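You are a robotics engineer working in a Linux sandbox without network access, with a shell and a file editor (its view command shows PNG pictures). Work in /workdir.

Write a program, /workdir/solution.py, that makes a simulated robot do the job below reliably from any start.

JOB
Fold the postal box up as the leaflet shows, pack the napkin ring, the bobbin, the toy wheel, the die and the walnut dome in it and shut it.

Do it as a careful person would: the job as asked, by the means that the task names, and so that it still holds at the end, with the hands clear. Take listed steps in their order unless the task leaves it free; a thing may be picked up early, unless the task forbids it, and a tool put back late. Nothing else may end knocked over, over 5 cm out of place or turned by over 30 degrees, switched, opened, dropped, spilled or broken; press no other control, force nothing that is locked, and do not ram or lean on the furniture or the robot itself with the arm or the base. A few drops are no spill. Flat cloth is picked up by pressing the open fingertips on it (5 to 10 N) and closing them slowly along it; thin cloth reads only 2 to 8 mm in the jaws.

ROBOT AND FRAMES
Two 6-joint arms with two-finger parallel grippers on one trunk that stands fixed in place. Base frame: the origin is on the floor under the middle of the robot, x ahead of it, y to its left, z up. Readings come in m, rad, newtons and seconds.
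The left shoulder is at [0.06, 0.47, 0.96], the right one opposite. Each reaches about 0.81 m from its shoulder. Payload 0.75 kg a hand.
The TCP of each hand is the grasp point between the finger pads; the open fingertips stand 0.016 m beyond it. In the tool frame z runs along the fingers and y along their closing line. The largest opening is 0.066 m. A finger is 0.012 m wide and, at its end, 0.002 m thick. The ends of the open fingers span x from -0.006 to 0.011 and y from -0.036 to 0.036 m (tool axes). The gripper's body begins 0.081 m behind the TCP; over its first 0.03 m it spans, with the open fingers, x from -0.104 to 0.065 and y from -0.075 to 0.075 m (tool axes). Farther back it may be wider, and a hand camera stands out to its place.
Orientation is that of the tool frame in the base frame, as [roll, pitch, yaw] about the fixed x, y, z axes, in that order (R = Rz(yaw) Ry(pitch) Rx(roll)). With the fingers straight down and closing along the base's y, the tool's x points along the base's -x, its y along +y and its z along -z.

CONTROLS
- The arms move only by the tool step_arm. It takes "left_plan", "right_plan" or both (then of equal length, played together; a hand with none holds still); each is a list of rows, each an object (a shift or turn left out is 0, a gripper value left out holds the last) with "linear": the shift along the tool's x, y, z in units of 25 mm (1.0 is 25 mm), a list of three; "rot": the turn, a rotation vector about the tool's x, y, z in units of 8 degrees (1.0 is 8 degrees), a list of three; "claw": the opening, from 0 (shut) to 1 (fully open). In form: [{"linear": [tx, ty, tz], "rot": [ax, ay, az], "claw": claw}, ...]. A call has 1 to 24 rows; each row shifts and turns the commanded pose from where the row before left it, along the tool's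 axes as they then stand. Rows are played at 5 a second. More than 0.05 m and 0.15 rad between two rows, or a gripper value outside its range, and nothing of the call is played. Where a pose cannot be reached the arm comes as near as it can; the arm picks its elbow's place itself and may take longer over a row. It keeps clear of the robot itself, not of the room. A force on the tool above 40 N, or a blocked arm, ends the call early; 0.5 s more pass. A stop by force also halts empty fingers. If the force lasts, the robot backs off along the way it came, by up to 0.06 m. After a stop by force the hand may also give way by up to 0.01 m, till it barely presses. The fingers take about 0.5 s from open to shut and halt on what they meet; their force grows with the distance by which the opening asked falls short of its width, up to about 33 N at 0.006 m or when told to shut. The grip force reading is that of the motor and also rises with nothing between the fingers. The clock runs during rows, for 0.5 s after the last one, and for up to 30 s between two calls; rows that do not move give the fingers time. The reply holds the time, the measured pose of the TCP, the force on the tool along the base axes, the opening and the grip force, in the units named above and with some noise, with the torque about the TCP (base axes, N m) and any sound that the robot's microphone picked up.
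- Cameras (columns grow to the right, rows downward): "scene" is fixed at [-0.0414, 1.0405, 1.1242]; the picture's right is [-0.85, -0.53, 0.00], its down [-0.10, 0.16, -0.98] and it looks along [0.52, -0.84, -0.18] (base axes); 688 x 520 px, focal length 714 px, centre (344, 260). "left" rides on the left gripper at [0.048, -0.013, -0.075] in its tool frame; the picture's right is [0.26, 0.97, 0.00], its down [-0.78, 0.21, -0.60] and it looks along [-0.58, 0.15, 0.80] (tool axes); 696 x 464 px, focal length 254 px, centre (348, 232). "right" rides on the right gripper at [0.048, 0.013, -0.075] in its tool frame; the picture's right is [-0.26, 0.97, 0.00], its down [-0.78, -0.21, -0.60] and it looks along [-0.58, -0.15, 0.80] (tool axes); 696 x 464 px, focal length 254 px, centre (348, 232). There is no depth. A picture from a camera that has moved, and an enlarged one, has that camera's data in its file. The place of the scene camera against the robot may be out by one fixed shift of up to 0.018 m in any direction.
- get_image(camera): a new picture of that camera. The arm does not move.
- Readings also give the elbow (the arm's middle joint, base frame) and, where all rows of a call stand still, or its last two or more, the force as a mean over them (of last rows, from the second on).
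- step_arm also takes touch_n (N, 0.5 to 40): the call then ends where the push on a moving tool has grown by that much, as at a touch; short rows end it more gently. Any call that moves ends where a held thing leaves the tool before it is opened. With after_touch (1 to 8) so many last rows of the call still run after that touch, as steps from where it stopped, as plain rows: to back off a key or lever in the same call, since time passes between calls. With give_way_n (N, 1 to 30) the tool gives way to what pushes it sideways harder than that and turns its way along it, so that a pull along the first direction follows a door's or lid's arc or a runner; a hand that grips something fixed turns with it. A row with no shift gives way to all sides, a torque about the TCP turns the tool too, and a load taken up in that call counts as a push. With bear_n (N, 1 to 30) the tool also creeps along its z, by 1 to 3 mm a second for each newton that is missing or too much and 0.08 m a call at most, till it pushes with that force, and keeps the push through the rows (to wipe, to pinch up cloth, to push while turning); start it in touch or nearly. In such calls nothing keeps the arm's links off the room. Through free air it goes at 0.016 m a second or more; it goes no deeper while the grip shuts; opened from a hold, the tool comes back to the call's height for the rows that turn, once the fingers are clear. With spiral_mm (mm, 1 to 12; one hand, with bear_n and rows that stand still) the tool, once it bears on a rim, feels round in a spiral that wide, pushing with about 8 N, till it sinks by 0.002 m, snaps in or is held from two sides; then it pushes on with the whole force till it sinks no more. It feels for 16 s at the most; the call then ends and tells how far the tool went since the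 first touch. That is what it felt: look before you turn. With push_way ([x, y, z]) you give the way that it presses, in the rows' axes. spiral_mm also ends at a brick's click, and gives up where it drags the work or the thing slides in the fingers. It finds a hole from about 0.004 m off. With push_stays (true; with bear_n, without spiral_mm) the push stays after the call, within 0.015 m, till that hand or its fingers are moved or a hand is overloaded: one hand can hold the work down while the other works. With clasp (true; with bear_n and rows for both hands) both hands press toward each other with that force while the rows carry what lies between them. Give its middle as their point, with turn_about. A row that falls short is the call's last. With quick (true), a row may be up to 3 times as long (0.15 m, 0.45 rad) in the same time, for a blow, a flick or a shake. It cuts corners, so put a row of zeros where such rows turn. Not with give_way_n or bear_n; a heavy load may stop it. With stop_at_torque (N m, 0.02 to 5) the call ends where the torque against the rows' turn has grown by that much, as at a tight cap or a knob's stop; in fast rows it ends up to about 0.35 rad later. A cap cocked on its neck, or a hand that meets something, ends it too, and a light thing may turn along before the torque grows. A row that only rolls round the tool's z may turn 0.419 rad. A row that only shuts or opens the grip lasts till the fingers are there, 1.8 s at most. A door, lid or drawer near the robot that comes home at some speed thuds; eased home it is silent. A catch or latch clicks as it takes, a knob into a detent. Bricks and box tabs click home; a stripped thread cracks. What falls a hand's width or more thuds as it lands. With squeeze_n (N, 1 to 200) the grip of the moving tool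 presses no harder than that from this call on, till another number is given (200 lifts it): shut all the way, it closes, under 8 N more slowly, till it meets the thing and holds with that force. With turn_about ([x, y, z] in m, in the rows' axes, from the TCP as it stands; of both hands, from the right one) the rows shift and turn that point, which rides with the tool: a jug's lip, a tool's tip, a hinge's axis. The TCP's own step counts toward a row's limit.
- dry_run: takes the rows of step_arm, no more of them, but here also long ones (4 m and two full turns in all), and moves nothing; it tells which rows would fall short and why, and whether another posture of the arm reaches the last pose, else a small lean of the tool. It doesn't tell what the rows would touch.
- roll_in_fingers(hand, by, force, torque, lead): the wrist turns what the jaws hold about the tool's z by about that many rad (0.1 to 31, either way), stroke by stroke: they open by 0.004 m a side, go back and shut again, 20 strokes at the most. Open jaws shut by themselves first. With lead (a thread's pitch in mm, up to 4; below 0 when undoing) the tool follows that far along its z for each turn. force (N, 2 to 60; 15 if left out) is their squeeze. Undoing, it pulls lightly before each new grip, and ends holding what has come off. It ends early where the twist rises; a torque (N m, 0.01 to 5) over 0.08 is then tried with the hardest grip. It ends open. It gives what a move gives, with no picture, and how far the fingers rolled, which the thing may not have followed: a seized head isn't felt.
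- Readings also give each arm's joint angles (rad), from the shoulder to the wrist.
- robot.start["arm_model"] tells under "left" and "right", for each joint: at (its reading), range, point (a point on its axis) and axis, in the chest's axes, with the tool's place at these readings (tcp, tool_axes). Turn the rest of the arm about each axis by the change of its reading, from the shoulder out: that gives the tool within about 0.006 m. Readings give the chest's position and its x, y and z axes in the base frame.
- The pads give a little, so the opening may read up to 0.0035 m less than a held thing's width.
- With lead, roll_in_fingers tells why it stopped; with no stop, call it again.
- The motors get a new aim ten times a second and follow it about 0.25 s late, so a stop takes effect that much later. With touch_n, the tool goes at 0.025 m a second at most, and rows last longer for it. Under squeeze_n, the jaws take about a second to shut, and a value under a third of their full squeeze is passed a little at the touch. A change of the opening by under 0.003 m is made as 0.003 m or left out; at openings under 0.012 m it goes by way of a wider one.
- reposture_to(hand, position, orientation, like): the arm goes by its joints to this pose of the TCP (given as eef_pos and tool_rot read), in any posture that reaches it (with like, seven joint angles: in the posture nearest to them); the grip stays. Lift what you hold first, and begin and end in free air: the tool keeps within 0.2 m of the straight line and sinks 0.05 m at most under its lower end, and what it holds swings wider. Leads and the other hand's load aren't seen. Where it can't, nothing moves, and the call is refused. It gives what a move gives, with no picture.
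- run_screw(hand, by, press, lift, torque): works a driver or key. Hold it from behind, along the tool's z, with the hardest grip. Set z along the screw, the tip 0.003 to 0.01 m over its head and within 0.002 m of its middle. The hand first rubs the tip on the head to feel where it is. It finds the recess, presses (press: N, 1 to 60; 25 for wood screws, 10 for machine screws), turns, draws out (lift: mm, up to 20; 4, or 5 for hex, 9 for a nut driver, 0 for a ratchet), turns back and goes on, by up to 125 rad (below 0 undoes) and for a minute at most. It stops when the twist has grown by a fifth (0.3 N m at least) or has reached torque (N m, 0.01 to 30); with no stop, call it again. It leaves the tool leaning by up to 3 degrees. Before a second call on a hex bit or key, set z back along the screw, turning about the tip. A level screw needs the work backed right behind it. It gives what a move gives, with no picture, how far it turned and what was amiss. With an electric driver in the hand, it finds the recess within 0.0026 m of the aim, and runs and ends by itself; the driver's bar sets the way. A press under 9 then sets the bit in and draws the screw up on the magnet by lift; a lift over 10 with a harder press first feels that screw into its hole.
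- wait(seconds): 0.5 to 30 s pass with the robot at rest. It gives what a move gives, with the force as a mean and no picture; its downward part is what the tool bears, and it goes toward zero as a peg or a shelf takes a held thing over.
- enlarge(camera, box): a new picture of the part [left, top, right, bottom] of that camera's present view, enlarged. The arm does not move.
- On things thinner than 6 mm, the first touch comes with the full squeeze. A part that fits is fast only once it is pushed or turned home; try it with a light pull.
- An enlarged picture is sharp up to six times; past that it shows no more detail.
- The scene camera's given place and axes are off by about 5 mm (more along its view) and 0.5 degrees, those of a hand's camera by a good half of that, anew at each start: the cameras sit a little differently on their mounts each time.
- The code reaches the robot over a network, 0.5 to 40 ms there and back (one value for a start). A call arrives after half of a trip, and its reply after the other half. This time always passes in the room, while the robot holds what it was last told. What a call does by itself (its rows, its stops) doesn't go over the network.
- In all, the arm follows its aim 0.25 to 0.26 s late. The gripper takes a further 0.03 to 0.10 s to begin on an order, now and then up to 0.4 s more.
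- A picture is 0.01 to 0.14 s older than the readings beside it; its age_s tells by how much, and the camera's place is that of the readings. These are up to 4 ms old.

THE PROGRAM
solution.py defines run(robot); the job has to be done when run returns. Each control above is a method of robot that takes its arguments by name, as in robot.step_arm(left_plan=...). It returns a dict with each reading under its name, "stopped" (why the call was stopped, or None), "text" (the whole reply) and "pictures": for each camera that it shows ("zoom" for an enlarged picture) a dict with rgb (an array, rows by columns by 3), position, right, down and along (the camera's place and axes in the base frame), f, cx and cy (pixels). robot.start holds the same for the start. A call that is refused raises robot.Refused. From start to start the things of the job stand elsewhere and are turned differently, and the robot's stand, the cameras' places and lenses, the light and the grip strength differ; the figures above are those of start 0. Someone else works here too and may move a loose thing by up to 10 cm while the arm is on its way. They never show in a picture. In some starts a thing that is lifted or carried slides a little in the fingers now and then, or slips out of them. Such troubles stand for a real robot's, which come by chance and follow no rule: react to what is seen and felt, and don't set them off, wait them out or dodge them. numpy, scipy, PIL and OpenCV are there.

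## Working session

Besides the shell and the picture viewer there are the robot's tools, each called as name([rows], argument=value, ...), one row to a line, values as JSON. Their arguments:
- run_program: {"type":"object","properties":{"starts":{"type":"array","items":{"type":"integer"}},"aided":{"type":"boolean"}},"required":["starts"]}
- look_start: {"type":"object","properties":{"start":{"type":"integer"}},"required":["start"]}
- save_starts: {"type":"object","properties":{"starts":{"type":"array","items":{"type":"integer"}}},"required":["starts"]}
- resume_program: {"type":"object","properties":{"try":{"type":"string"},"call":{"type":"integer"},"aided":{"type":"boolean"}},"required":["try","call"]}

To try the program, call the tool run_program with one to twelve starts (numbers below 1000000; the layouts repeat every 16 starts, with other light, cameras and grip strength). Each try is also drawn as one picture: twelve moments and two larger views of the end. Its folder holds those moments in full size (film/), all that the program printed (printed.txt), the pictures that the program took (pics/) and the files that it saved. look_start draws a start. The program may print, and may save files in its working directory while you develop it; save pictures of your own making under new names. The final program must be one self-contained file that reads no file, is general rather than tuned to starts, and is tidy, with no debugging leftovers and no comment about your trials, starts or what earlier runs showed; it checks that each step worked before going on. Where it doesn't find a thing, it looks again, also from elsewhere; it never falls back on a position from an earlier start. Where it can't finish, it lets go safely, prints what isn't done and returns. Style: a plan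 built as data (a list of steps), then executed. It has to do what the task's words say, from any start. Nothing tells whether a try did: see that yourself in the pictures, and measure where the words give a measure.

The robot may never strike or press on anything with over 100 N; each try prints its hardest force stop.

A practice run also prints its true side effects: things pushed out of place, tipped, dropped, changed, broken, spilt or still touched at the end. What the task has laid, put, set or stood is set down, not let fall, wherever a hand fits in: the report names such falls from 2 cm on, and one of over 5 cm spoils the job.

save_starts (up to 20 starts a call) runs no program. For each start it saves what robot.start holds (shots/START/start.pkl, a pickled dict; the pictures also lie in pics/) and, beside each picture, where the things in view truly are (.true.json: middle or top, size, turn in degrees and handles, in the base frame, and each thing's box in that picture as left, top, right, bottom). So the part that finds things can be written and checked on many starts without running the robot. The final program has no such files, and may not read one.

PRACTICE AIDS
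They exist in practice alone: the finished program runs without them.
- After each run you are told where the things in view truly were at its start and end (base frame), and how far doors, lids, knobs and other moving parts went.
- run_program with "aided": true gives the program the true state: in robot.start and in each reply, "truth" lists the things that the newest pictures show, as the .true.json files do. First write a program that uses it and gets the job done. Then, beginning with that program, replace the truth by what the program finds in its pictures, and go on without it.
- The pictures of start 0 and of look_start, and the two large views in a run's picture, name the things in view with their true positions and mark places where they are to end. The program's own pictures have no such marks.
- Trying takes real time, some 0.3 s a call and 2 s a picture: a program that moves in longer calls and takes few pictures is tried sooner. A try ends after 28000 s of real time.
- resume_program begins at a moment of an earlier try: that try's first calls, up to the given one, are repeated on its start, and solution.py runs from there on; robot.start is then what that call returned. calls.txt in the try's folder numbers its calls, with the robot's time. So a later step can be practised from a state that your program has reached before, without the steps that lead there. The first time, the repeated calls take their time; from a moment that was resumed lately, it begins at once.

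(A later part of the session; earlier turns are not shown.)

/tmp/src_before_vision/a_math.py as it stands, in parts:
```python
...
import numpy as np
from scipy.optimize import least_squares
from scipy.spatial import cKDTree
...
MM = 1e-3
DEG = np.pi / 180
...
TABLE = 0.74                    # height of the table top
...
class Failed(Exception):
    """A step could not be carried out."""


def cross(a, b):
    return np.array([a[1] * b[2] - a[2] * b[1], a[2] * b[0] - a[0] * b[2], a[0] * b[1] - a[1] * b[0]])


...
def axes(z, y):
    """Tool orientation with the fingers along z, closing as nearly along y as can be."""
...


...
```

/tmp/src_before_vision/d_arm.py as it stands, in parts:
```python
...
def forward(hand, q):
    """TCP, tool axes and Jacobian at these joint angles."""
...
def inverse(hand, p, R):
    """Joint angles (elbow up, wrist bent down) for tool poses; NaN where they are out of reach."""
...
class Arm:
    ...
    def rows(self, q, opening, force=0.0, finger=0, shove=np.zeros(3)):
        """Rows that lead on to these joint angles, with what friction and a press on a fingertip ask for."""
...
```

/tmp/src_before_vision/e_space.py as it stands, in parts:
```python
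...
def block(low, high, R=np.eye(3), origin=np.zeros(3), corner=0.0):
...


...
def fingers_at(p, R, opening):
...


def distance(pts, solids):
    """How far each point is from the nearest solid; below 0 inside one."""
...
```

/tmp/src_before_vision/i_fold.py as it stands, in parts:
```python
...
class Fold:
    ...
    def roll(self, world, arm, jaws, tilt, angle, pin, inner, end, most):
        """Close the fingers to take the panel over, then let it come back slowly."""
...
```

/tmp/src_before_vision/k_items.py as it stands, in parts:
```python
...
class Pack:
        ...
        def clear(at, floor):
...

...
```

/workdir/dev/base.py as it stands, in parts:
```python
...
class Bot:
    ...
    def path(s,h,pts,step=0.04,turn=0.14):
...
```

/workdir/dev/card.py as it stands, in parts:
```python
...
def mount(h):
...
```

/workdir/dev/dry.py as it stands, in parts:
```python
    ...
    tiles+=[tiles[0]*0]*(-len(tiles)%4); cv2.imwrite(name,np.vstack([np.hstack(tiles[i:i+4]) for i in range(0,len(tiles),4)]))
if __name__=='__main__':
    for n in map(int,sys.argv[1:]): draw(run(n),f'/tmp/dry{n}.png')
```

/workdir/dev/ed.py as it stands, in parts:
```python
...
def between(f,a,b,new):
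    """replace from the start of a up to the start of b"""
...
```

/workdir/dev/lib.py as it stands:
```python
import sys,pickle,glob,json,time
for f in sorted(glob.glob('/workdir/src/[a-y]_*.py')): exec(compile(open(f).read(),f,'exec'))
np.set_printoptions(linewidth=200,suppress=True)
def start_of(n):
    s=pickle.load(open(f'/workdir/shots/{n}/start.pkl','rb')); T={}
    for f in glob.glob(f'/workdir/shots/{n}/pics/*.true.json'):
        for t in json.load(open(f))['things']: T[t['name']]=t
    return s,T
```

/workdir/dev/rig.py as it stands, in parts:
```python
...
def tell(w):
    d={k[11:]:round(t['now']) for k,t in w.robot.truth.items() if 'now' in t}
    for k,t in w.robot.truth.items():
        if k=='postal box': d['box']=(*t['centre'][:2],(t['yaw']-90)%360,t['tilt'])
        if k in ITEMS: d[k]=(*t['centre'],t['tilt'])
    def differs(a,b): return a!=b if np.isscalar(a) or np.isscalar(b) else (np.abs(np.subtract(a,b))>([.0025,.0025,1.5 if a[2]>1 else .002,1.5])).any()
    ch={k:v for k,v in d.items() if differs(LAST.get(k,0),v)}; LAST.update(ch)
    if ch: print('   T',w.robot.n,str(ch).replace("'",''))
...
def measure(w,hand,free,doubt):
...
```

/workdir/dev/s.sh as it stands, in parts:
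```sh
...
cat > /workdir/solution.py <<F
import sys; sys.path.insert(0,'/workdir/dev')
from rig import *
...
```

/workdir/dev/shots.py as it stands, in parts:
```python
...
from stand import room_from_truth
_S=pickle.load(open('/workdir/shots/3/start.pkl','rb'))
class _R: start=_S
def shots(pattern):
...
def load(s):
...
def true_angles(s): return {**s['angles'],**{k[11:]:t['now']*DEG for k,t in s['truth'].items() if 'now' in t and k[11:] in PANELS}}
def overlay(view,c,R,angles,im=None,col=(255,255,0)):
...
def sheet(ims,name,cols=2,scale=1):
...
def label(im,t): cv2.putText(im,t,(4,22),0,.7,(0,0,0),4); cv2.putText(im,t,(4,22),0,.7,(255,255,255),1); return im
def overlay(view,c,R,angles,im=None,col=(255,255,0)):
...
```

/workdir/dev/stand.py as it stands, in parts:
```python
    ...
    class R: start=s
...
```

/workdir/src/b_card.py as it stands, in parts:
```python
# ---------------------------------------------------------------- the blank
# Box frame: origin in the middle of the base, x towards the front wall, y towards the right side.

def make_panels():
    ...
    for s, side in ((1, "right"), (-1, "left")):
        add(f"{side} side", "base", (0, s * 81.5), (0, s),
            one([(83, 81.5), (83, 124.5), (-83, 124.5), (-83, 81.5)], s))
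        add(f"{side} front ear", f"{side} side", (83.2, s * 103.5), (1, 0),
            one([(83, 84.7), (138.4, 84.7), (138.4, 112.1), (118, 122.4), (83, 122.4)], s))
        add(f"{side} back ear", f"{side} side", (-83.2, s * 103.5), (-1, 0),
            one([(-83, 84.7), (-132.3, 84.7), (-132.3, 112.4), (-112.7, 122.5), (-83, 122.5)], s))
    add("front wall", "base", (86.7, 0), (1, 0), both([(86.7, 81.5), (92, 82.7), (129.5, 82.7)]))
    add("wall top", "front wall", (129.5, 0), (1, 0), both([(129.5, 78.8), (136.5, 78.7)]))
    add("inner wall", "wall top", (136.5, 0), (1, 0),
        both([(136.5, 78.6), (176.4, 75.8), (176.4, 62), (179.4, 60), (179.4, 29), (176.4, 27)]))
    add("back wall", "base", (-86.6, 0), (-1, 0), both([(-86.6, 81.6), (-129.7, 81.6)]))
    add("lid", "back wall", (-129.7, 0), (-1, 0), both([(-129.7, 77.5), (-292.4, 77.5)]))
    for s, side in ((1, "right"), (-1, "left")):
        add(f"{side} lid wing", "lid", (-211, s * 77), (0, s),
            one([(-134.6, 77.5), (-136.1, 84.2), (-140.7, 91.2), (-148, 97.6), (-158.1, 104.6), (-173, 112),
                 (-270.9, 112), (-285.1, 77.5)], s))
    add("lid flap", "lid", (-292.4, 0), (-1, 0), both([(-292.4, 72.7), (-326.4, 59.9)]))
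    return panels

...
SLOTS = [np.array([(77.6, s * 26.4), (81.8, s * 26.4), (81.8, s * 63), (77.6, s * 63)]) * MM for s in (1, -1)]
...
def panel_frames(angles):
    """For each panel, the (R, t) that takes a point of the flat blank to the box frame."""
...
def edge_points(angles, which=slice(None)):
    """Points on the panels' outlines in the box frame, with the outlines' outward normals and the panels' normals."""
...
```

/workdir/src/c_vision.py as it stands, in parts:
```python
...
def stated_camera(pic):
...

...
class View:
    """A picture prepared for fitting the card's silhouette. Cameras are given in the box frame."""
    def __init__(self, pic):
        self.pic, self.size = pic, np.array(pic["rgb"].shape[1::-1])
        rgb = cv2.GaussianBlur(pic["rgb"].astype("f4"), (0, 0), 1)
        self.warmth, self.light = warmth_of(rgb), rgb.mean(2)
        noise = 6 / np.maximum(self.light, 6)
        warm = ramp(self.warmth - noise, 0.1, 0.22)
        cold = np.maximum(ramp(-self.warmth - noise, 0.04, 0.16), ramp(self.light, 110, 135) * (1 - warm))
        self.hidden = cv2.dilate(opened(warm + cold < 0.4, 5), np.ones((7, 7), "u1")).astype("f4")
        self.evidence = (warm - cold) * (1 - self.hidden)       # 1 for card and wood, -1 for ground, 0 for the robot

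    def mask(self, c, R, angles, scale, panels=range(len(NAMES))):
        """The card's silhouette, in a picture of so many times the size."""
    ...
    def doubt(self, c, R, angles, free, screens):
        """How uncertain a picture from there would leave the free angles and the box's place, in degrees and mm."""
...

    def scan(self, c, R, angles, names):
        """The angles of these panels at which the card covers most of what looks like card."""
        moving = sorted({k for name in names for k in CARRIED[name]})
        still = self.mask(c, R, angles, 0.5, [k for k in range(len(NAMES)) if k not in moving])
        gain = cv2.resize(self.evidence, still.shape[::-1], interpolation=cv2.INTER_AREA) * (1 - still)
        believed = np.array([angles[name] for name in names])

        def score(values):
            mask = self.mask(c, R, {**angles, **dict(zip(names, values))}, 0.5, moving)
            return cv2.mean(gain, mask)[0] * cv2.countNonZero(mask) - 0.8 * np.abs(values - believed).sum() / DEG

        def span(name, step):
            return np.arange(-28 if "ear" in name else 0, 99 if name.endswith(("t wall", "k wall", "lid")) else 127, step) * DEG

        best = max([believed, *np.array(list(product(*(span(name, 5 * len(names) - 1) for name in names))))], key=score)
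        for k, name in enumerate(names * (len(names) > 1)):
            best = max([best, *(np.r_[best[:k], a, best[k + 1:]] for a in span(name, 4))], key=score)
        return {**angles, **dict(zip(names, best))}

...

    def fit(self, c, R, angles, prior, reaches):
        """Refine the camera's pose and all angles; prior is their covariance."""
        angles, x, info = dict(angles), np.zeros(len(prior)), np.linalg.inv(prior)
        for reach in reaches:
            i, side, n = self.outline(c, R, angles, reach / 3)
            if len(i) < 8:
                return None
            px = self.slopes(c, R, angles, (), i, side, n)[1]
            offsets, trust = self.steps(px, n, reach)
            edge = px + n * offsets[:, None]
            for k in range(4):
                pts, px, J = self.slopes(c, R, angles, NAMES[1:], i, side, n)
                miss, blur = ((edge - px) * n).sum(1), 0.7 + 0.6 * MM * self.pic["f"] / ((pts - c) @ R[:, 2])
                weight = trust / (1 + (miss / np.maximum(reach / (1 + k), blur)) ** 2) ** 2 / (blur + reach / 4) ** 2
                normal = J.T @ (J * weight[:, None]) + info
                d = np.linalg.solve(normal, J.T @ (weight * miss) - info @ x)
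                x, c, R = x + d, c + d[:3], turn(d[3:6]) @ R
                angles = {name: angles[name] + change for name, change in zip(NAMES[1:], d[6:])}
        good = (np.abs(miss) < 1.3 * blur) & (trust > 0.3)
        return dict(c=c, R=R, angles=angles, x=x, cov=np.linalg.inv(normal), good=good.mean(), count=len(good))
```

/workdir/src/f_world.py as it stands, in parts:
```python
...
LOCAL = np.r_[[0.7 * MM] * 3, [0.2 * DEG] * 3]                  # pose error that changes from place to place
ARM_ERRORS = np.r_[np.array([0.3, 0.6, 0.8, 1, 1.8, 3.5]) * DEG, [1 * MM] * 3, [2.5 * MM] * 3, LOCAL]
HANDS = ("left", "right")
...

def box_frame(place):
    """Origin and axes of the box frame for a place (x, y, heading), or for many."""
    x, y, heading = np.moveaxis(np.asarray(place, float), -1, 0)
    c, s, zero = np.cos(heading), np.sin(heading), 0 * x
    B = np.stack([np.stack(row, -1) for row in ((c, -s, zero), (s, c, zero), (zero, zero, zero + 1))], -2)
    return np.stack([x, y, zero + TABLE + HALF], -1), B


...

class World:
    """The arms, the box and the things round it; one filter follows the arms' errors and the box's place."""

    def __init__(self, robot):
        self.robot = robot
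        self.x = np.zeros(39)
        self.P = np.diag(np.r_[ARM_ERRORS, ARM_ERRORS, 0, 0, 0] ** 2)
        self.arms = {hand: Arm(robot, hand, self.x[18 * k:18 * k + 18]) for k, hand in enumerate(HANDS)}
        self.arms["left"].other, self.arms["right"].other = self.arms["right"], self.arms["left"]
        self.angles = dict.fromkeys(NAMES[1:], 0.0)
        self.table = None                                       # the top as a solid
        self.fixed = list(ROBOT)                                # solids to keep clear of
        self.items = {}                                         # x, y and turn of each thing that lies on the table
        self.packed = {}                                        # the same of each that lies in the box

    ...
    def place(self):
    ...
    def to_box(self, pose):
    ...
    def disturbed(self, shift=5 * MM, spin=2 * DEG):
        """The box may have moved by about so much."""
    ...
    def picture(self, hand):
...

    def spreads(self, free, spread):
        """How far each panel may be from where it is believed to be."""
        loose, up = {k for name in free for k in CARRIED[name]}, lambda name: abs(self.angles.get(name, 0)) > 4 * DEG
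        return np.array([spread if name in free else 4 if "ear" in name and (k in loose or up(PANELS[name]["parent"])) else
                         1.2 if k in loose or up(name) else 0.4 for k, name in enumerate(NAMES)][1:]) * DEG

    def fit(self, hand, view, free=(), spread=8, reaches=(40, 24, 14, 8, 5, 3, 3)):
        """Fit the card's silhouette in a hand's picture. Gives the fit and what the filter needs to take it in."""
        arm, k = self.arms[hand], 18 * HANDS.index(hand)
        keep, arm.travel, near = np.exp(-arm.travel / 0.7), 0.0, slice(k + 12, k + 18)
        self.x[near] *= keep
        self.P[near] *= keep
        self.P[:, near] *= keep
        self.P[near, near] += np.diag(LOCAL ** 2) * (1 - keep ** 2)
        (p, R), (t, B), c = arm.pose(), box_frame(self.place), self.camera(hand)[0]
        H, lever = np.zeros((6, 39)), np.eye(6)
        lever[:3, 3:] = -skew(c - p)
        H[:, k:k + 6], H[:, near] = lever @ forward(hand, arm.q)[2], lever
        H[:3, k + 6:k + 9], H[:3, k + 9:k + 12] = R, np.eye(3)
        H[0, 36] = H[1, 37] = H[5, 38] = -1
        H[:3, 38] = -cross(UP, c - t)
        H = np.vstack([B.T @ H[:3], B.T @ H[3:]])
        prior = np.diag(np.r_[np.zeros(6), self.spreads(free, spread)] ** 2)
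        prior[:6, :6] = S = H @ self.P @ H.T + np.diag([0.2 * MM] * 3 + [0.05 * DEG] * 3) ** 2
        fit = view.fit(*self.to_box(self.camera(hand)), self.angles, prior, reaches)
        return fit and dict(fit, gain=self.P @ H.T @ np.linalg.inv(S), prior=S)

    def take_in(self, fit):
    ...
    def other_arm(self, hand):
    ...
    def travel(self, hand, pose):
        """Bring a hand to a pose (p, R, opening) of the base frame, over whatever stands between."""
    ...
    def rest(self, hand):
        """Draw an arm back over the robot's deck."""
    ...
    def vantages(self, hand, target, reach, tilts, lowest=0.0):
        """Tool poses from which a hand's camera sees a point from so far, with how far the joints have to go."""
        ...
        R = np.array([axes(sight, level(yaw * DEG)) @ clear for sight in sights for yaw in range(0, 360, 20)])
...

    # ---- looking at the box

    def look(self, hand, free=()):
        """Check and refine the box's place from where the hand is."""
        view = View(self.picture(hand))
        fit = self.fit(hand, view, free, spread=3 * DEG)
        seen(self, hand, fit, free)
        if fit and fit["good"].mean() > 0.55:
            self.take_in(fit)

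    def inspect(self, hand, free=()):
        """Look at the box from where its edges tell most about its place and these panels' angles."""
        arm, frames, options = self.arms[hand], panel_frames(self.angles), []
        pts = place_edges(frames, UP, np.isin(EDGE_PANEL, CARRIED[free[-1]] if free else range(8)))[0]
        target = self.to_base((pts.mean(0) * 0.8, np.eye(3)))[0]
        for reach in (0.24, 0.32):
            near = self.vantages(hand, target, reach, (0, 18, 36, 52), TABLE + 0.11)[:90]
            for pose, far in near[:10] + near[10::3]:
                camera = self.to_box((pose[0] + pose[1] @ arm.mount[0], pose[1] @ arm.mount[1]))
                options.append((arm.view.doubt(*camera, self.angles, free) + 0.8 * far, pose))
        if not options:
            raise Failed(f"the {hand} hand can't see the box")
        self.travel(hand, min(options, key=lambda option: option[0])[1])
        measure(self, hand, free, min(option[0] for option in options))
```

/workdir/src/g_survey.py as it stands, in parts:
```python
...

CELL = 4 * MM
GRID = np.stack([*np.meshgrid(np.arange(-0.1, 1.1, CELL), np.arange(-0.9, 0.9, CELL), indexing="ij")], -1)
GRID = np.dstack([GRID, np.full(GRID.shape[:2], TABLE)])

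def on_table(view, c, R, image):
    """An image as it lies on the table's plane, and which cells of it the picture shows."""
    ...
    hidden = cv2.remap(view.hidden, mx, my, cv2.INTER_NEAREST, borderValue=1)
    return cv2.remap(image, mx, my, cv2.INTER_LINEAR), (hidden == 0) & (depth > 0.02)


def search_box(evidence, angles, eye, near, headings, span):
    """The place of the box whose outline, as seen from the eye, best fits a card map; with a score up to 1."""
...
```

View /tmp/a.png

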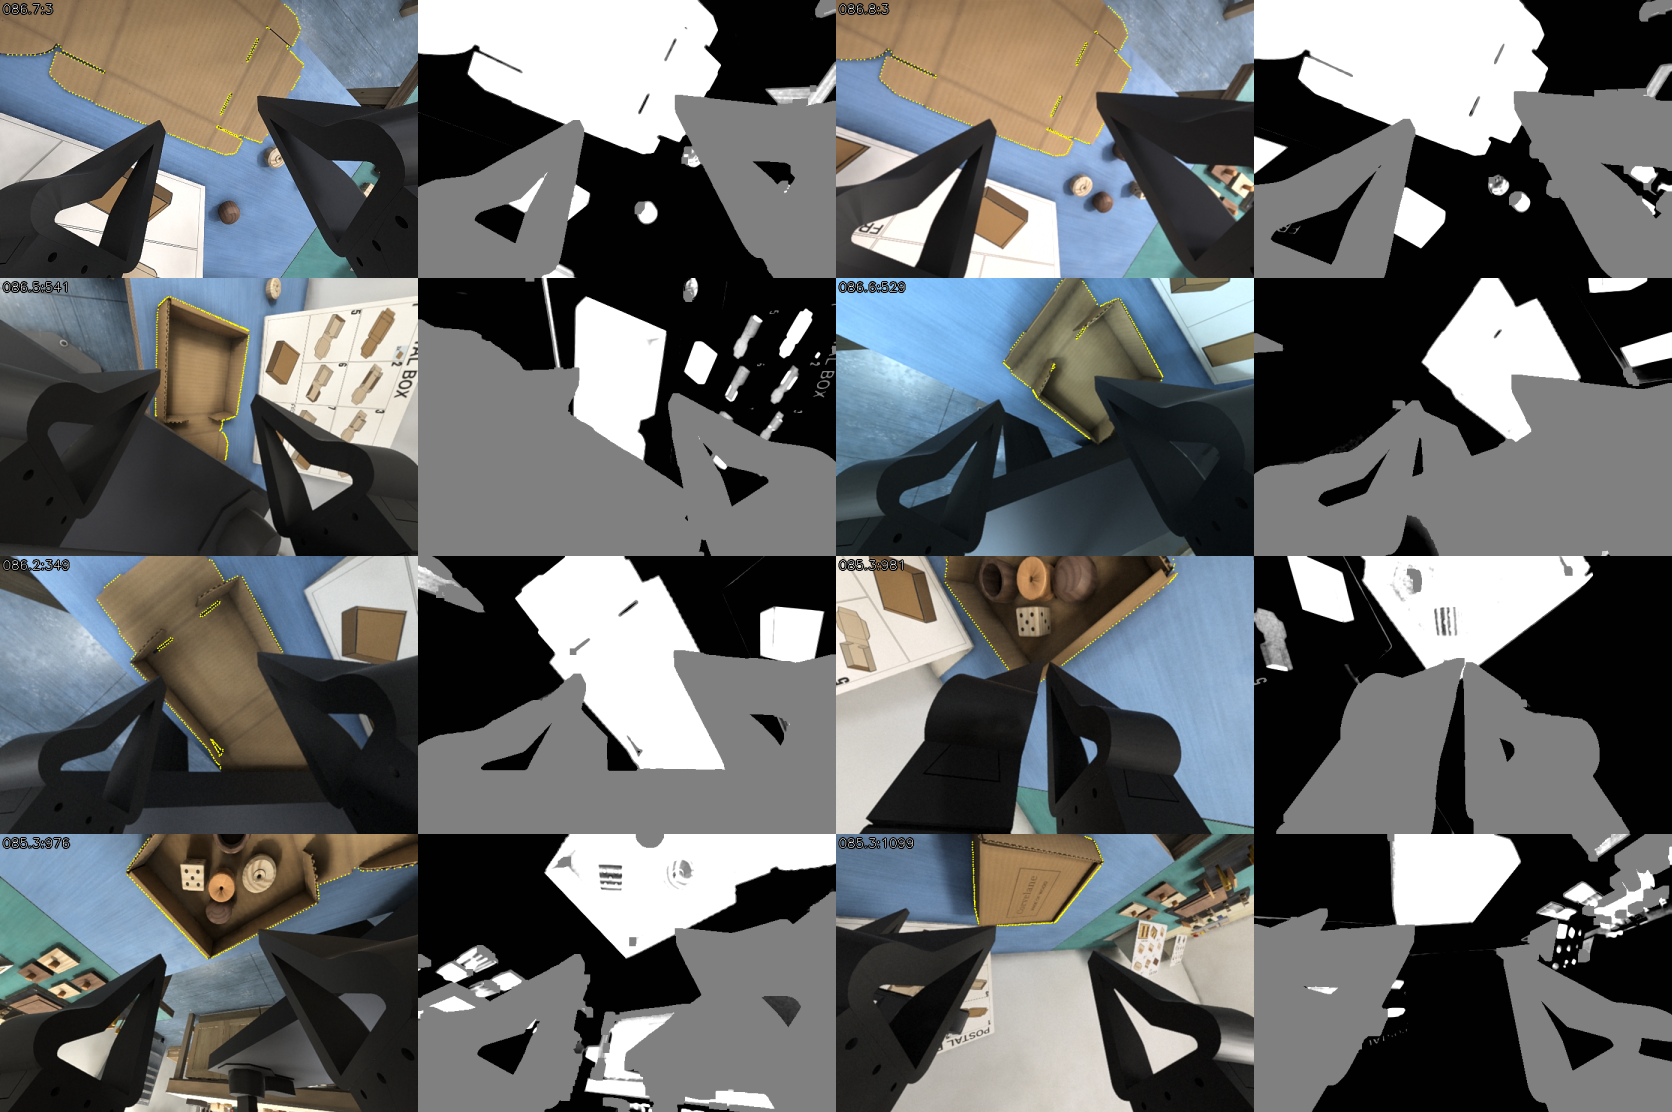

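```bash
cd /workdir; cat > /tmp/e.py <<'E'
import sys; sys.path.insert(0,'/workdir/dev'); from ed import *
f='src/b_card.py'
between(f,'SLOTS = [','\n\ndef carried_by','')
between(f,'        for poly, sense in [','    rows = np.array(rows)','''        poly, ahead = panel["poly"], np.roll(panel["poly"], -1, 0)
        sense = np.sign((poly[:, 0] * ahead[:, 1] - poly[:, 1] * ahead[:, 0]).sum())
        for a, b in zip(poly, ahead):
            length = np.linalg.norm(b - a)
            t, n = (b - a) / length, round((length - 2 * MM) / step)
            for j in range(n):
                u, v = a + t * (MM + (length - 2 * MM) * (j + 0.5) / n)
                rows.append((u, v, 0, t[1] * sense, -t[0] * sense, 0, k))
''')
f='src/c_vision.py'
between(f,'            for slot in SLOTS if','        return mask','')
between(f,'        for off in {1.6','        return i[k]','''        clear = np.maximum(clear, 5.5 * MM * self.pic["f"] / np.maximum(depth, 0.02))
        for share in (0, 0.35, 0.7, 1):
            at = px[k] + n[k] * np.maximum(clear[k] * share, 1.6 / scale)[:, None]
            x, y = np.clip((at + 0.5) * scale, 0, self.size * scale - 1).astype(int).T
            k = k[mask[y, x] == 0]
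''')
E
python /tmp/e.py; cat > dev/recal.py <<'E'
"""replay the filter with the true box place, to see the arms' errors"""
import sys; sys.path.insert(0,'/workdir/dev')
from shots import *
import lib
def replay(run,wide=True,V=0):
    w=World(type('R',(),dict(start=_S0))); out=[]
    if wide: w.P=np.diag(np.r_[(np.r_[np.array([1,1.5,2,2.5,2.5,3.5])*DEG,[1*MM]*3,[2.5*MM]*3,LOCAL],)*2+([0,0,0],)]**2)
    for s in shots(run):
        if 'postal box' not in s['shown'] or s['tag'] not in('measure','look'): continue
        _,pic=load(s); a=w.arms[s['hand']]; a.q,a.width,a.mount,a.travel=s['q'],s['width'],s['mount'],max(s['travel'],.3)
        t=s['truth']['postal box']; w.place[:]=*t['centre'][:2],(t['yaw']-90)*DEG; w.P[36:]=0; w.P[:,36:]=0; w.disturbed(.5*MM,.3*DEG); w.angles=true_angles(s)
        f=w.fit(s['hand'],View(pic))
        if f is None: continue
        ok=f['good']>.85
        if V: print(s['id'],s['hand'][0],s['tag'],f['count'],round(f['good'],2),(f['x'][:6]/np.r_[[MM]*3,[DEG]*3]).round(1))
        if ok: w.take_in(f)
        out.append(dict(id=s['id'],hand=s['hand'],q=s['q'],mount=s['mount'],fit=f,ok=ok,place=np.r_[t['centre'][:2],(t['yaw']-90)*DEG],tag=s['tag']))
    return w,out
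_S0=pickle.load(open('/workdir/shots/3/start.pkl','rb'))
if __name__=='__main__':
    ALL={}
    for run in sys.argv[1:]:
        w,out=replay(run); ALL[run]=out
        for k,h in enumerate(HANDS):
            o=[r for r in out if r['hand']==h]; X=np.array([r['fit']['x'][:6]/np.r_[[MM]*3,[DEG]*3] for r in o if r['ok']][3:]).reshape(-1,6)
            print(run,h[0],f"{sum(r['ok'] for r in o)}/{len(o)}",(w.x[18*k:18*k+6]/DEG).round(1),(w.x[18*k+6:18*k+12]/MM).round(1),'innov',np.sqrt((X**2).mean(0)).round(1) if len(X) else '')
    pickle.dump(ALL,open('/tmp/recal.pkl','wb'))
E
python dev/recal.py 086_start1 086_start2 086_start5 086_start6 086_start7 086_start8 085 069 065_start0
```

```text
086_start1 l 6/6 [ 1.3  0.2 -0.3 -3.8  0.1 -0.7] [ 1.  -0.1  0.4  0.1 -1.7 -1.5] innov [1.1 0.7 0.3 0.1 0.1 0.3]
086_start1 r 35/35 [-0.7 -0.3  0.2  2.7 -0.9 -5.5] [ 0.  -0.1  0.7 -1.8 -2.3  0.7] innov [0.4 0.5 0.3 0.1 0.1 0.3]
086_start2 l 6/7 [ 0.2 -0.2  0.1  1.3 -3.8 -0.5] [ 0.3  0.3  0.2 -8.   3.4 -1.1] innov [0.7 2.2 1.1 0.1 0.1 0.3]
086_start2 r 33/34 [ 0.3  0.1 -0.4 -1.1 -0.1 -3.1] [-0.  -0.1  0.3 -2.   1.9 -0.5] innov [0.5 0.6 0.4 0.1 0.1 0.2]
086_start5 l 9/9 [-1.1 -0.5  0.7  2.5 -0.5  0.8] [ 0.3  0.1  0.4 -0.8  0.6 -1.2] innov [0.4 0.9 0.2 0.1 0.1 0.4]
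086_start5 r 53/53 [ 0.1  0.2 -0.4 -0.3 -1.5  0.5] [-0.1  0.  -0.1 -6.8  0.6 -1.3] innov [0.5 0.7 0.3 0.  0.1 0.2]
086_start6 l 9/9 [-0.9 -0.  -1.   2.7  1.8  1.7] [ 0.3  0.2 -0.4 -0.6  1.5 -2.9] innov [1.  1.3 0.5 0.1 0.1 0.2]
086_start6 r 45/46 [-0.5  0.  -0.4  2.1  1.1  0.3] [ 0.   0.3 -0.5  2.  -0.9 -1.3] innov [0.7 0.7 0.3 0.1 0.1 0.3]
086_start7 l 1/1 [-0.6  0.1 -0.5  0.6  0.6  0.5] [-0.  -0.1 -0.   0.6  0.1 -0.1] innov 
086_start7 r 7/7 [-1.8 -0.6  1.3  5.  -0.9 -4.3] [-0.2  0.2  0.3  0.6 -2.6  0.8] innov [0.3 0.9 0.2 0.1 0.  0.5]
086_start8 l 1/1 [-0.2 -0.1 -0.   0.6 -0.2  1. ] [-0.  -0.  -0.   0.1  0.1  0. ] innov 
086_start8 r 10/10 [-2.  -0.7 -0.2  6.4  0.6 -3.1] [-0.2  0.3  0.3  0.7 -2.9 -3.1] innov [0.8 1.1 0.4 0.2 0.2 0.3]
085 l 10/10 [-0.8 -0.2 -0.2  3.2 -0.9 -2.8] [ 0.2  0.4 -0.5 -3.4  3.4 -0.6] innov [0.4 1.2 0.4 0.3 0.1 0.2]
085 r 34/38 [ 1.2  0.3 -0.5 -4.2  0.5  0.2] [ 0.1  0.3 -0.2  0.   3.8 -0.8] innov [0.6 0.9 0.3 0.1 0.1 0.2]
069 l 6/6 [-0.9  0.  -0.5  3.4 -0.8 -3.1] [ 1.2  0.3  0.1 -3.3  2.3 -0.3] innov [0.3 1.4 0.6 0.1 0.  0.4]
069 r 32/33 [ 1.5  0.2 -0.1 -4.2  0.4  0.3] [-0.   0.1  0.8  2.1  2.4 -0.5] innov [0.6 0.5 0.4 0.1 0.1 0.3]
065_start0 l 1/1 [-0.6  0.1  0.1  1.8  0.  -2.4] [ 0.1  0.1 -0.   0.5  0.9 -0.4] innov 
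065_start0 r 25/25 [-0.2 -0.3  0.1  0.3  0.8 -4.9] [ 0.2  0.4  1.1  2.7  1.3 -1.5] innov [0.4 0.5 0.2 0.1 0.1 0.3]
```

```bash
cd /workdir; cat > /tmp/t.py <<'E'
import sys; sys.path.insert(0,'/workdir/dev')
from shots import *
ims=[]
for n in (0,14,2,9):
    s,T=start_of(n); pic=s['pictures']['scene']; v=View(pic); c,R=stated_camera(pic)
    top,seen=on_table(v,c,R,pic['rgb']); top=cv2.resize(top[::-1,::-1],(780,520))
    ims.append(np.hstack([label(pic['rgb'].copy(),str(n)),top])); print(n,c.round(2),R[:,2].round(2),pic['f'],s['left_eef_pos'],s['right_eef_pos'])
sheet(ims,'/tmp/a.png',1,.75)
ALL=pickle.load(open('/tmp/recal.pkl','rb'))
for h,d in (('right',[-.7,-.3,.2,2.7,-.9,-5.5]),('right',[-2,-.7,-.2,6.4,.6,-3.1]),('right',[1.2,.3,-.5,-4.2,.5,.2]),('left',[1.3,.2,-.3,-3.8,.1,-.7])):
  for p in ((.3,.15,.8),(.45,.1,.8),(.5,.4,.85)):
    p=np.array(p)*[1,1 if h=='left' else -1,1]; q=inverse(h,p,axes(-UP,Y_)); print(h,(forward(h,q)[2][:3]@np.array(d)*DEG/MM).round(1),q.round(1),end='; ')
  print()
E
python /tmp/t.py
```

```text
0 [-0.04  1.04  1.12] [ 0.52 -0.84 -0.18] 714.3 [0.3084, 0.7365, 1.0587] [0.3431, -0.0882, 1.0255]
14 [-0.26 -1.47  1.47] [ 0.5   0.79 -0.37] 714.3 [0.3604, 0.2126, 1.0451] [0.3824, -0.168, 0.9842]
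2 [0.6  0.58 1.12] [-0.32 -0.88 -0.35] 714.3 [0.3379, 0.1059, 0.9828] [0.4463, -0.3094, 0.9985]
9 [0.71 0.93 1.21] [-0.31 -0.91 -0.28] 714.3 [0.3482, 0.0607, 0.9758] [0.3945, -0.2899, 1.0144]
right [-0.   3.2  1.3] [0.9 0.4 1.9 0.  0.8 0.9]; right [0.6 3.5 1.9] [0.8 0.8 1.1 0.  1.2 0.8]; right [2.  3.  1.4] [0.2 0.5 1.6 0.  1.  0.2]; 
right [-1.1  2.4  5.6] [0.9 0.4 1.9 0.  0.8 0.9]; right [-0.5  2.   7.5] [0.8 0.8 1.1 0.  1.2 0.8]; right [-0.1  3.7  6.3] [0.2 0.5 1.6 0.  1.  0.2]; 
right [ 2.4 -0.6 -0.2] [0.9 0.4 1.9 0.  0.8 0.9]; right [ 1.7 -1.5 -0.4] [0.8 0.8 1.1 0.  1.2 0.8]; right [ 1.3 -3.1 -0.1] [0.2 0.5 1.6 0.  1.  0.2]; 
left [ 1.2 -0.6 -0.3] [ 0.9  0.4  1.9 -0.   0.8  0.9]; left [ 0.5 -0.5 -0.4] [ 0.8  0.8  1.1 -0.   1.2  0.8]; left [ 1.3  1.1 -0.2] [ 0.2  0.5  1.6 -0.   1.   0.2]; 
```

View /tmp/a.png

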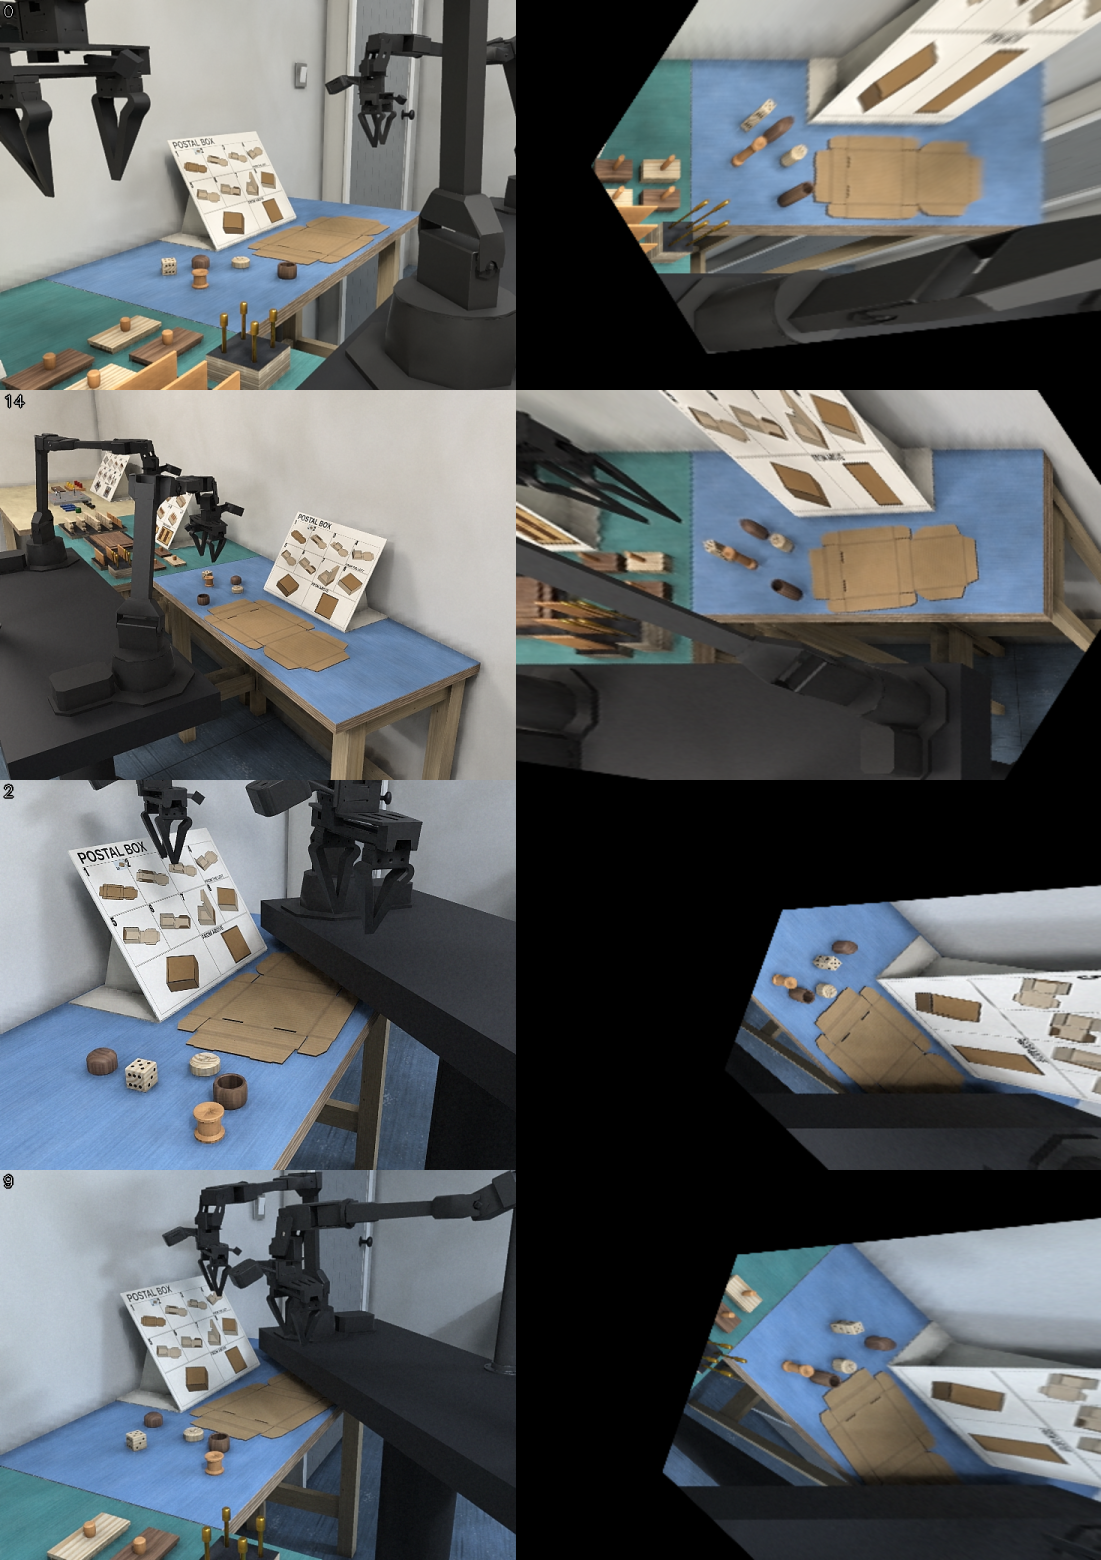

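```bash
cd /workdir; cat > /tmp/e.py <<'E'
import sys; sys.path.insert(0,'/workdir/dev'); from ed import *
sub('src/a_math.py','''    """A step could not be carried out."""
''','''    """A step could not be carried out."""


class Moved(Failed):
    """Something is not where it was last seen, so the step has to be planned anew."""
''')
f='src/c_vision.py'
sub(f,'''    def scan(self''','''    def cover(self, c, R, angles):
        """How many pixels of the silhouette look like card, and how many like ground."""
        under = self.small[self.mask(c, R, angles, 0.5) > 0]
        return 4 * under[under > 0].sum(), -4 * under[under < 0].sum()

    def scan(self''')
sub(f,"        gain = cv2.resize(self.evidence, still.shape[::-1], interpolation=cv2.INTER_AREA) * (1 - still)\n        believed = np.array([angles[name] for name in names])",
"        gain, believed = self.small * (1 - still), np.array([angles[name] for name in names])")
sub(f,"0 for the robot\n","0 for the robot\n        self.small = cv2.resize(self.evidence, self.size // 2, interpolation=cv2.INTER_AREA)\n")
sub(f,'''        return dict(c=c, R=R, angles=angles, x=x, cov=np.linalg.inv(normal), good=good.mean(), count=len(good))''',
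'''        card, ground = self.cover(c, R, angles)
        return dict(c=c, R=R, angles=angles, x=x, cov=np.linalg.inv(normal), good=good.mean(), count=len(good),
                    cover=card - ground, sound=good.mean() > 0.8 and ground < 0.06 * card + 200)''')
f='src/f_world.py'
sub(f,"np.array([0.3, 0.6, 0.8, 1, 1.8, 3.5]) * DEG","np.array([1.2, 0.6, 0.9, 3.5, 2, 3]) * DEG")
sub(f,'''def box_frame(place):''','''def arm_covariance(hand):
    """The covariance of an arm's errors. Its joints' offsets turn the hand far more than they shift it."""
    P, J = np.diag(ARM_ERRORS ** 2), forward(hand, np.array([0.7, 0.6, 1.4, 0, 1.1, 0.7]))[2][:3]
    shift = np.c_[J, np.zeros((3, 12))]
    return P - P @ shift.T @ np.linalg.solve(shift @ P @ shift.T + np.eye(3) * (5 * MM) ** 2, shift @ P)


def box_frame(place):''')
sub(f,"np.diag(np.r_[ARM_ERRORS, ARM_ERRORS, 0, 0, 0] ** 2)","block_diag(*map(arm_covariance, HANDS), np.zeros((3, 3)))")
sub('src/a_math.py',"from scipy.optimize import least_squares","from scipy.linalg import block_diag\nfrom scipy.optimize import least_squares, linear_sum_assignment")
between(f,"    def spreads(","        arm, k = self.arms[hand], 18",'''    def fit(self, hand, view, angles, free=(), spread=8):
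        """Fit the card's silhouette in a hand's picture. Gives the fit and what the filter needs to take it in."""
''')
sub(f,"self.spreads(free, spread)","spreads(angles, free, spread)")
sub(f,"self.angles, prior, reaches)","angles, prior)")
sub(f,'class World:','''def spreads(angles, free, spread):
    """How far each panel may be from where it is believed to be."""
    loose = {NAMES[k] for name in free for k in CARRIED[name]} | {name for name in angles if abs(angles[name]) > 4 * DEG}
    return np.array([spread if name in free else 4 if "ear" in name and PANELS[name]["parent"] in loose else
                     1.2 if name in loose else 0.4 for name in NAMES[1:]]) * DEG


class World:''')
sub('src/c_vision.py','''prior, reaches):''','''prior):''')
sub('src/c_vision.py','for reach in reaches:','for reach in (40, 24, 14, 8, 5, 3, 3):')
between(f,"    # ---- looking at the box",None,'''    # ---- looking at the box

    def explain(self, hand, view, free, spread):
        """The better of two fits: from the believed angles, and from those that cover most of the card."""
        fit = self.fit(hand, view, self.angles, free, spread)
        if free and (spread > 5 or not (fit and fit["sound"])):
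            camera = (fit["c"], fit["R"]) if fit and fit["sound"] else self.to_box(self.camera(hand))
            angles = view.scan(*camera, fit["angles"] if fit and fit["sound"] else self.angles, list(free))
            other = self.fit(hand, view, angles, free, 8)
            if other and (not fit or (other["sound"], other["cover"] - 150) > (fit["sound"], fit["cover"])):
                return other
        return fit

    def match(self, hand, view, free=(), spread=8):
        """Take in what a picture shows of the box, searching for it if need be. Tells whether it was made out."""
        fit, kept = self.explain(hand, view, free, spread), (self.place.copy(), self.P.copy())
        for span, swing in ((0.04, 9), (0.14, 45)):
            if fit and fit["sound"]:
                break
            score, place = search_box(view, *self.camera(hand), self.angles, kept[0], span, swing)
            if score > 0.25:
                self.shift(place)
                self.disturbed(12 * MM, 4 * DEG)
                fit = self.explain(hand, view, free, spread)
                if not (fit and fit["sound"] and fit["count"] > 70):
                    self.shift(kept[0])
                    fit, self.P = None, kept[1].copy()
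        seen(self, hand, fit, free)
        if fit and fit["sound"]:
            self.take_in(fit)
        return bool(fit and fit["sound"])

    def look(self, hand, free=()):
        """Check and refine the box's place from where the hand is."""
        view, was = View(self.picture(hand)), self.place.copy()
        if not self.match(hand, view, free, 3):
            card, ground = view.cover(*self.to_box(self.camera(hand)), self.angles)
            if ground > 0.12 * card + 1000:
                raise Moved("the box is not where it was")
        if np.linalg.norm((self.place - was) * [1, 1, 0.15]) > 0.022:
            raise Moved("the box has moved")

    def viewpoints(self, hand, free):
        """Poses to see the box from, first those that tell most about its place and these panels' angles."""
        arm, options, (t, B) = self.arms[hand], [], box_frame(self.place)
        pts = edge_points(self.angles, np.isin(EDGE_PANEL, CARRIED[free[-1]] if free else range(8)))[0]
        screens = [((c - t) @ B, B.T @ R, *size) for c, R, *size in self.fixed + self.other_arm(hand)]
        sweep = [block((-0.3, -0.08, 0), (0.1, 0.08, 0.22), B, t)] * ("lid" in free)
        for reach in (0.24, 0.32):
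            near = self.vantages(hand, t + B @ pts.mean(0) * 0.8, reach, (0, 18, 36, 52), TABLE + 0.11)
            near = [(pose, far) for pose, far in near if distance(fingers_at(*pose), sweep).min() > 0][:130]
            for pose, far in near[:10] + near[10::3]:
                camera = self.to_box((pose[0] + pose[1] @ arm.mount[0], pose[1] @ arm.mount[1]))
                options.append((arm.view.doubt(*camera, self.angles, free, screens) + 0.8 * far, pose))
        return sorted(options, key=lambda option: option[0])

    def inspect(self, hand, free=()):
        """Measure the box's place and these panels' angles, from elsewhere and with the other hand if need be."""
        tried = []
        for attempt, hand in enumerate([hand, hand, self.arms[hand].other.hand, hand]):
            if attempt:
                self.rest(self.arms[hand].other.hand)
            if attempt == 3:
                self.rest(hand)
                self.search_scene()
            options = [option for option in self.viewpoints(hand, free)
                       if all(np.linalg.norm(option[1][0] - at) > 0.1 for at in tried[-2:] * (attempt < 3))]
            if options:
                self.travel(hand, options[0][1])
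                tried.append(options[0][1][0])
                if measure(self, hand, free, options[0][0]):
                    return
        raise Failed("the box can't be made out")

    def search_scene(self):
        """Find the box anew with the scene camera."""
        view = View(self.picture("scene"))
        score, place = search_box(view, *stated_camera(view.pic), self.angles, self.place, 0.9, 180)
        if score < 0.2:
            raise Failed("the box is not to be seen")
        self.shift(place)
        self.disturbed(40 * MM, 8 * DEG)
''')
between('src/g_survey.py','def search_box(',None,'''def best_spot(evidence, shapes, allowed):
    """The best (score, cell, key) at which a shape covers evidence and has none round it. Shapes are masks by key."""
    rows, columns = (np.flatnonzero(allowed.any(k)) for k in (1, 0))
    window, best = np.s_[rows[0]:rows[-1] + 1, columns[0]:columns[-1] + 1], (-1, None, None)
    padded = cv2.copyMakeBorder(evidence.astype("f4"), *[SHAPE] * 4, cv2.BORDER_CONSTANT)
    padded = padded[rows[0]:rows[-1] + 1 + 2 * SHAPE, columns[0]:columns[-1] + 1 + 2 * SHAPE]
    for key, mask in shapes:
        ring = cv2.dilate(mask, cv2.getStructuringElement(cv2.MORPH_ELLIPSE, (11, 11))) - mask
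        pattern = (mask / max(mask.sum(), 1) - ring / max(ring.sum(), 1)).astype("f4") / 2
        score = np.where(allowed[window], cv2.matchTemplate(padded, pattern, cv2.TM_CCORR), -1)
        if score.max() > best[0]:
            best = score.max(), GRID[window].reshape(-1, 3)[score.argmax(), :2], key
    return best


def shape(polygons):
    mask = np.zeros((2 * SHAPE + 1,) * 2, "u1")
    for pts in polygons:
        cv2.fillPoly(mask, [np.round((pts[:, 1::-1] / CELL + SHAPE) * 8).astype("i4")], 1, shift=3)
    return mask


def search_box(view, c, R, angles, near, span, swing):
    """The box's place, within a span and a swing of another, that fits a picture best; with a score up to 1."""
    def shadow(heading):
        t, B = box_frame([*near[:2], heading])
        pts = [(PANELS[name]["poly"] @ E[:, :2].T + at) @ B.T + t for name, (E, at) in frames.items()]
        return heading, shape(c - t + (p - c) * ((c[2] - TABLE) / np.maximum(c[2] - p[:, 2:], 0.02)) for p in pts)

    frames, step = panel_frames(angles), 3 if swing < 90 else 6
    headings = near[2] + np.arange(-swing, swing + 1, step) * DEG
    allowed = np.linalg.norm(GRID[..., :2] - near[:2], axis=2) <= span
    score, at, heading = best_spot(on_table(view, c, R, view.evidence)[0], map(shadow, headings), allowed)
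    return score, np.r_[at, heading]
''')
sub('src/g_survey.py',"CELL = 4 * MM\n","CELL = 4 * MM\nSHAPE = 100                                                     # half the side of a shape's mask, cells\n")
sub('src/g_survey.py',"    return cv2.remap(image, mx, my, cv2.INTER_LINEAR), (hidden == 0) & (depth > 0.02)",
"    mx[depth < 0.02] = -9\n    return cv2.remap(image, mx, my, cv2.INTER_LINEAR), (hidden == 0) & (depth > 0.02)")
E
python /tmp/e.py; cat > dev/vis.py <<'E'
"""replay a run's pictures through the real matcher, from believed angles"""
import sys; sys.path.insert(0,'/workdir/dev')
from shots import *
import lib
FIT={}
lib.seen=lambda w,h,f,free: FIT.update(f=f)
def replay(run,V=0):
    w=World(type('R',(),dict(start=_S0))); last=None; errs=[]
    for s in shots(run):
        if s['tag'] not in('measure','look'): continue
        w0,pic=load(s); h=s['hand']; a=w.arms[h]; a.q,a.width,a.mount,a.travel=s['q'],s['width'],s['mount'],max(s['travel'],.3)
        if last is None and run[:3] not in('086','069','065'): w.x[:]=s['x']
        w.place[:]=s['x'][36:]; w.P[36:]=0; w.P[:,36:]=0; w.disturbed(8*MM,3*DEG); w.angles=dict(s['angles']); last=1
        free=s.get('free',[]); ta=true_angles(s); t0=time.time(); v=View(pic); ok=w.match(h,v,free,8 if s['tag']=='measure' else 3); f=FIT['f']
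        e={k:(round(s['angles'][k]/DEG),round(w.angles[k]/DEG),round(ta[k]/DEG)) for k in free if 'postal box '+k in s['shown']}
        bad=not ok or any(abs(b-c)>3 for _,b,c in e.values()); errs+=[(k,b-c) for k,(_,b,c) in e.items() if ok]
        if bad or V: print(s['id'],h[0],s['tag'],ok,f and (f['count'],round(float(f['good']),2)),e,f'{time.time()-t0:.1f}s')
        if bad: BAD.append(label(overlay(v,*w.to_box(w.camera(h)),w.angles),s['id']))
    return errs
_S0=pickle.load(open('/workdir/shots/3/start.pkl','rb')); BAD=[]
if __name__=='__main__':
    E=sum((replay(r) for r in sys.argv[1:]),[])
    for kind in('side','ear','front wall','wall top','inner','wing','flap','back wall','lid'):
        e=np.array([d for k,d in E if (k==kind or kind!='lid' and kind in k)])
        if len(e): print(kind,len(e),e.mean().round(1),e.std().round(1),np.abs(e).max())
    if BAD: sheet(BAD[:16],'/tmp/a.png',4,.6)
E
python dev/vis.py 086_start1 086_start2 086_start5 086_start6 086_start7 086_start8 085 083
```

```text
086.5:398 r measure True (102, 0.98) {'inner wall': (10, 2, 8)} 0.1s
086.5:433 r measure True (180, 1.0) {'inner wall': (25, 28, 47)} 0.1s
086.5:541 l measure True (200, 0.98) {'front wall': (90, 87, 89), 'wall top': (90, 89, 80), 'inner wall': (90, 90, 99)} 0.5s
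086.6:488 r measure True (150, 1.0) {'inner wall': (12, 5, -1)} 0.1s
086.6:509 r measure True (165, 1.0) {'inner wall': (25, 4, -1)} 0.1s
086.6:529 r measure True (168, 0.99) {'inner wall': (33, 35, 1)} 0.1s
085.3:894 r look False None {} 0.2s
085.3:1057 l look False None {} 0.3s
083.3:846 r measure False None {} 0.3s
083.3:875 r look False None {} 0.3s
083.3:889 r look False None {} 0.3s
083.3:913 r look False None {} 0.3s
083.3:979 r measure True (152, 0.93) {'lid': (90, 57, 72)} 0.2s
083.3:990 r look False None {} 0.3s
side 43 0.6 1.1 3
ear 12 -0.3 1.3 2
front wall 1 -2.0 0.0 2
wall top 1 9.0 0.0 9
inner 7 1.6 15.5 34
wing 13 0.5 1.3 3
flap 3 0.0 0.8 1
back wall 5 1.2 1.0 3
lid 5 -3.8 5.8 15
```

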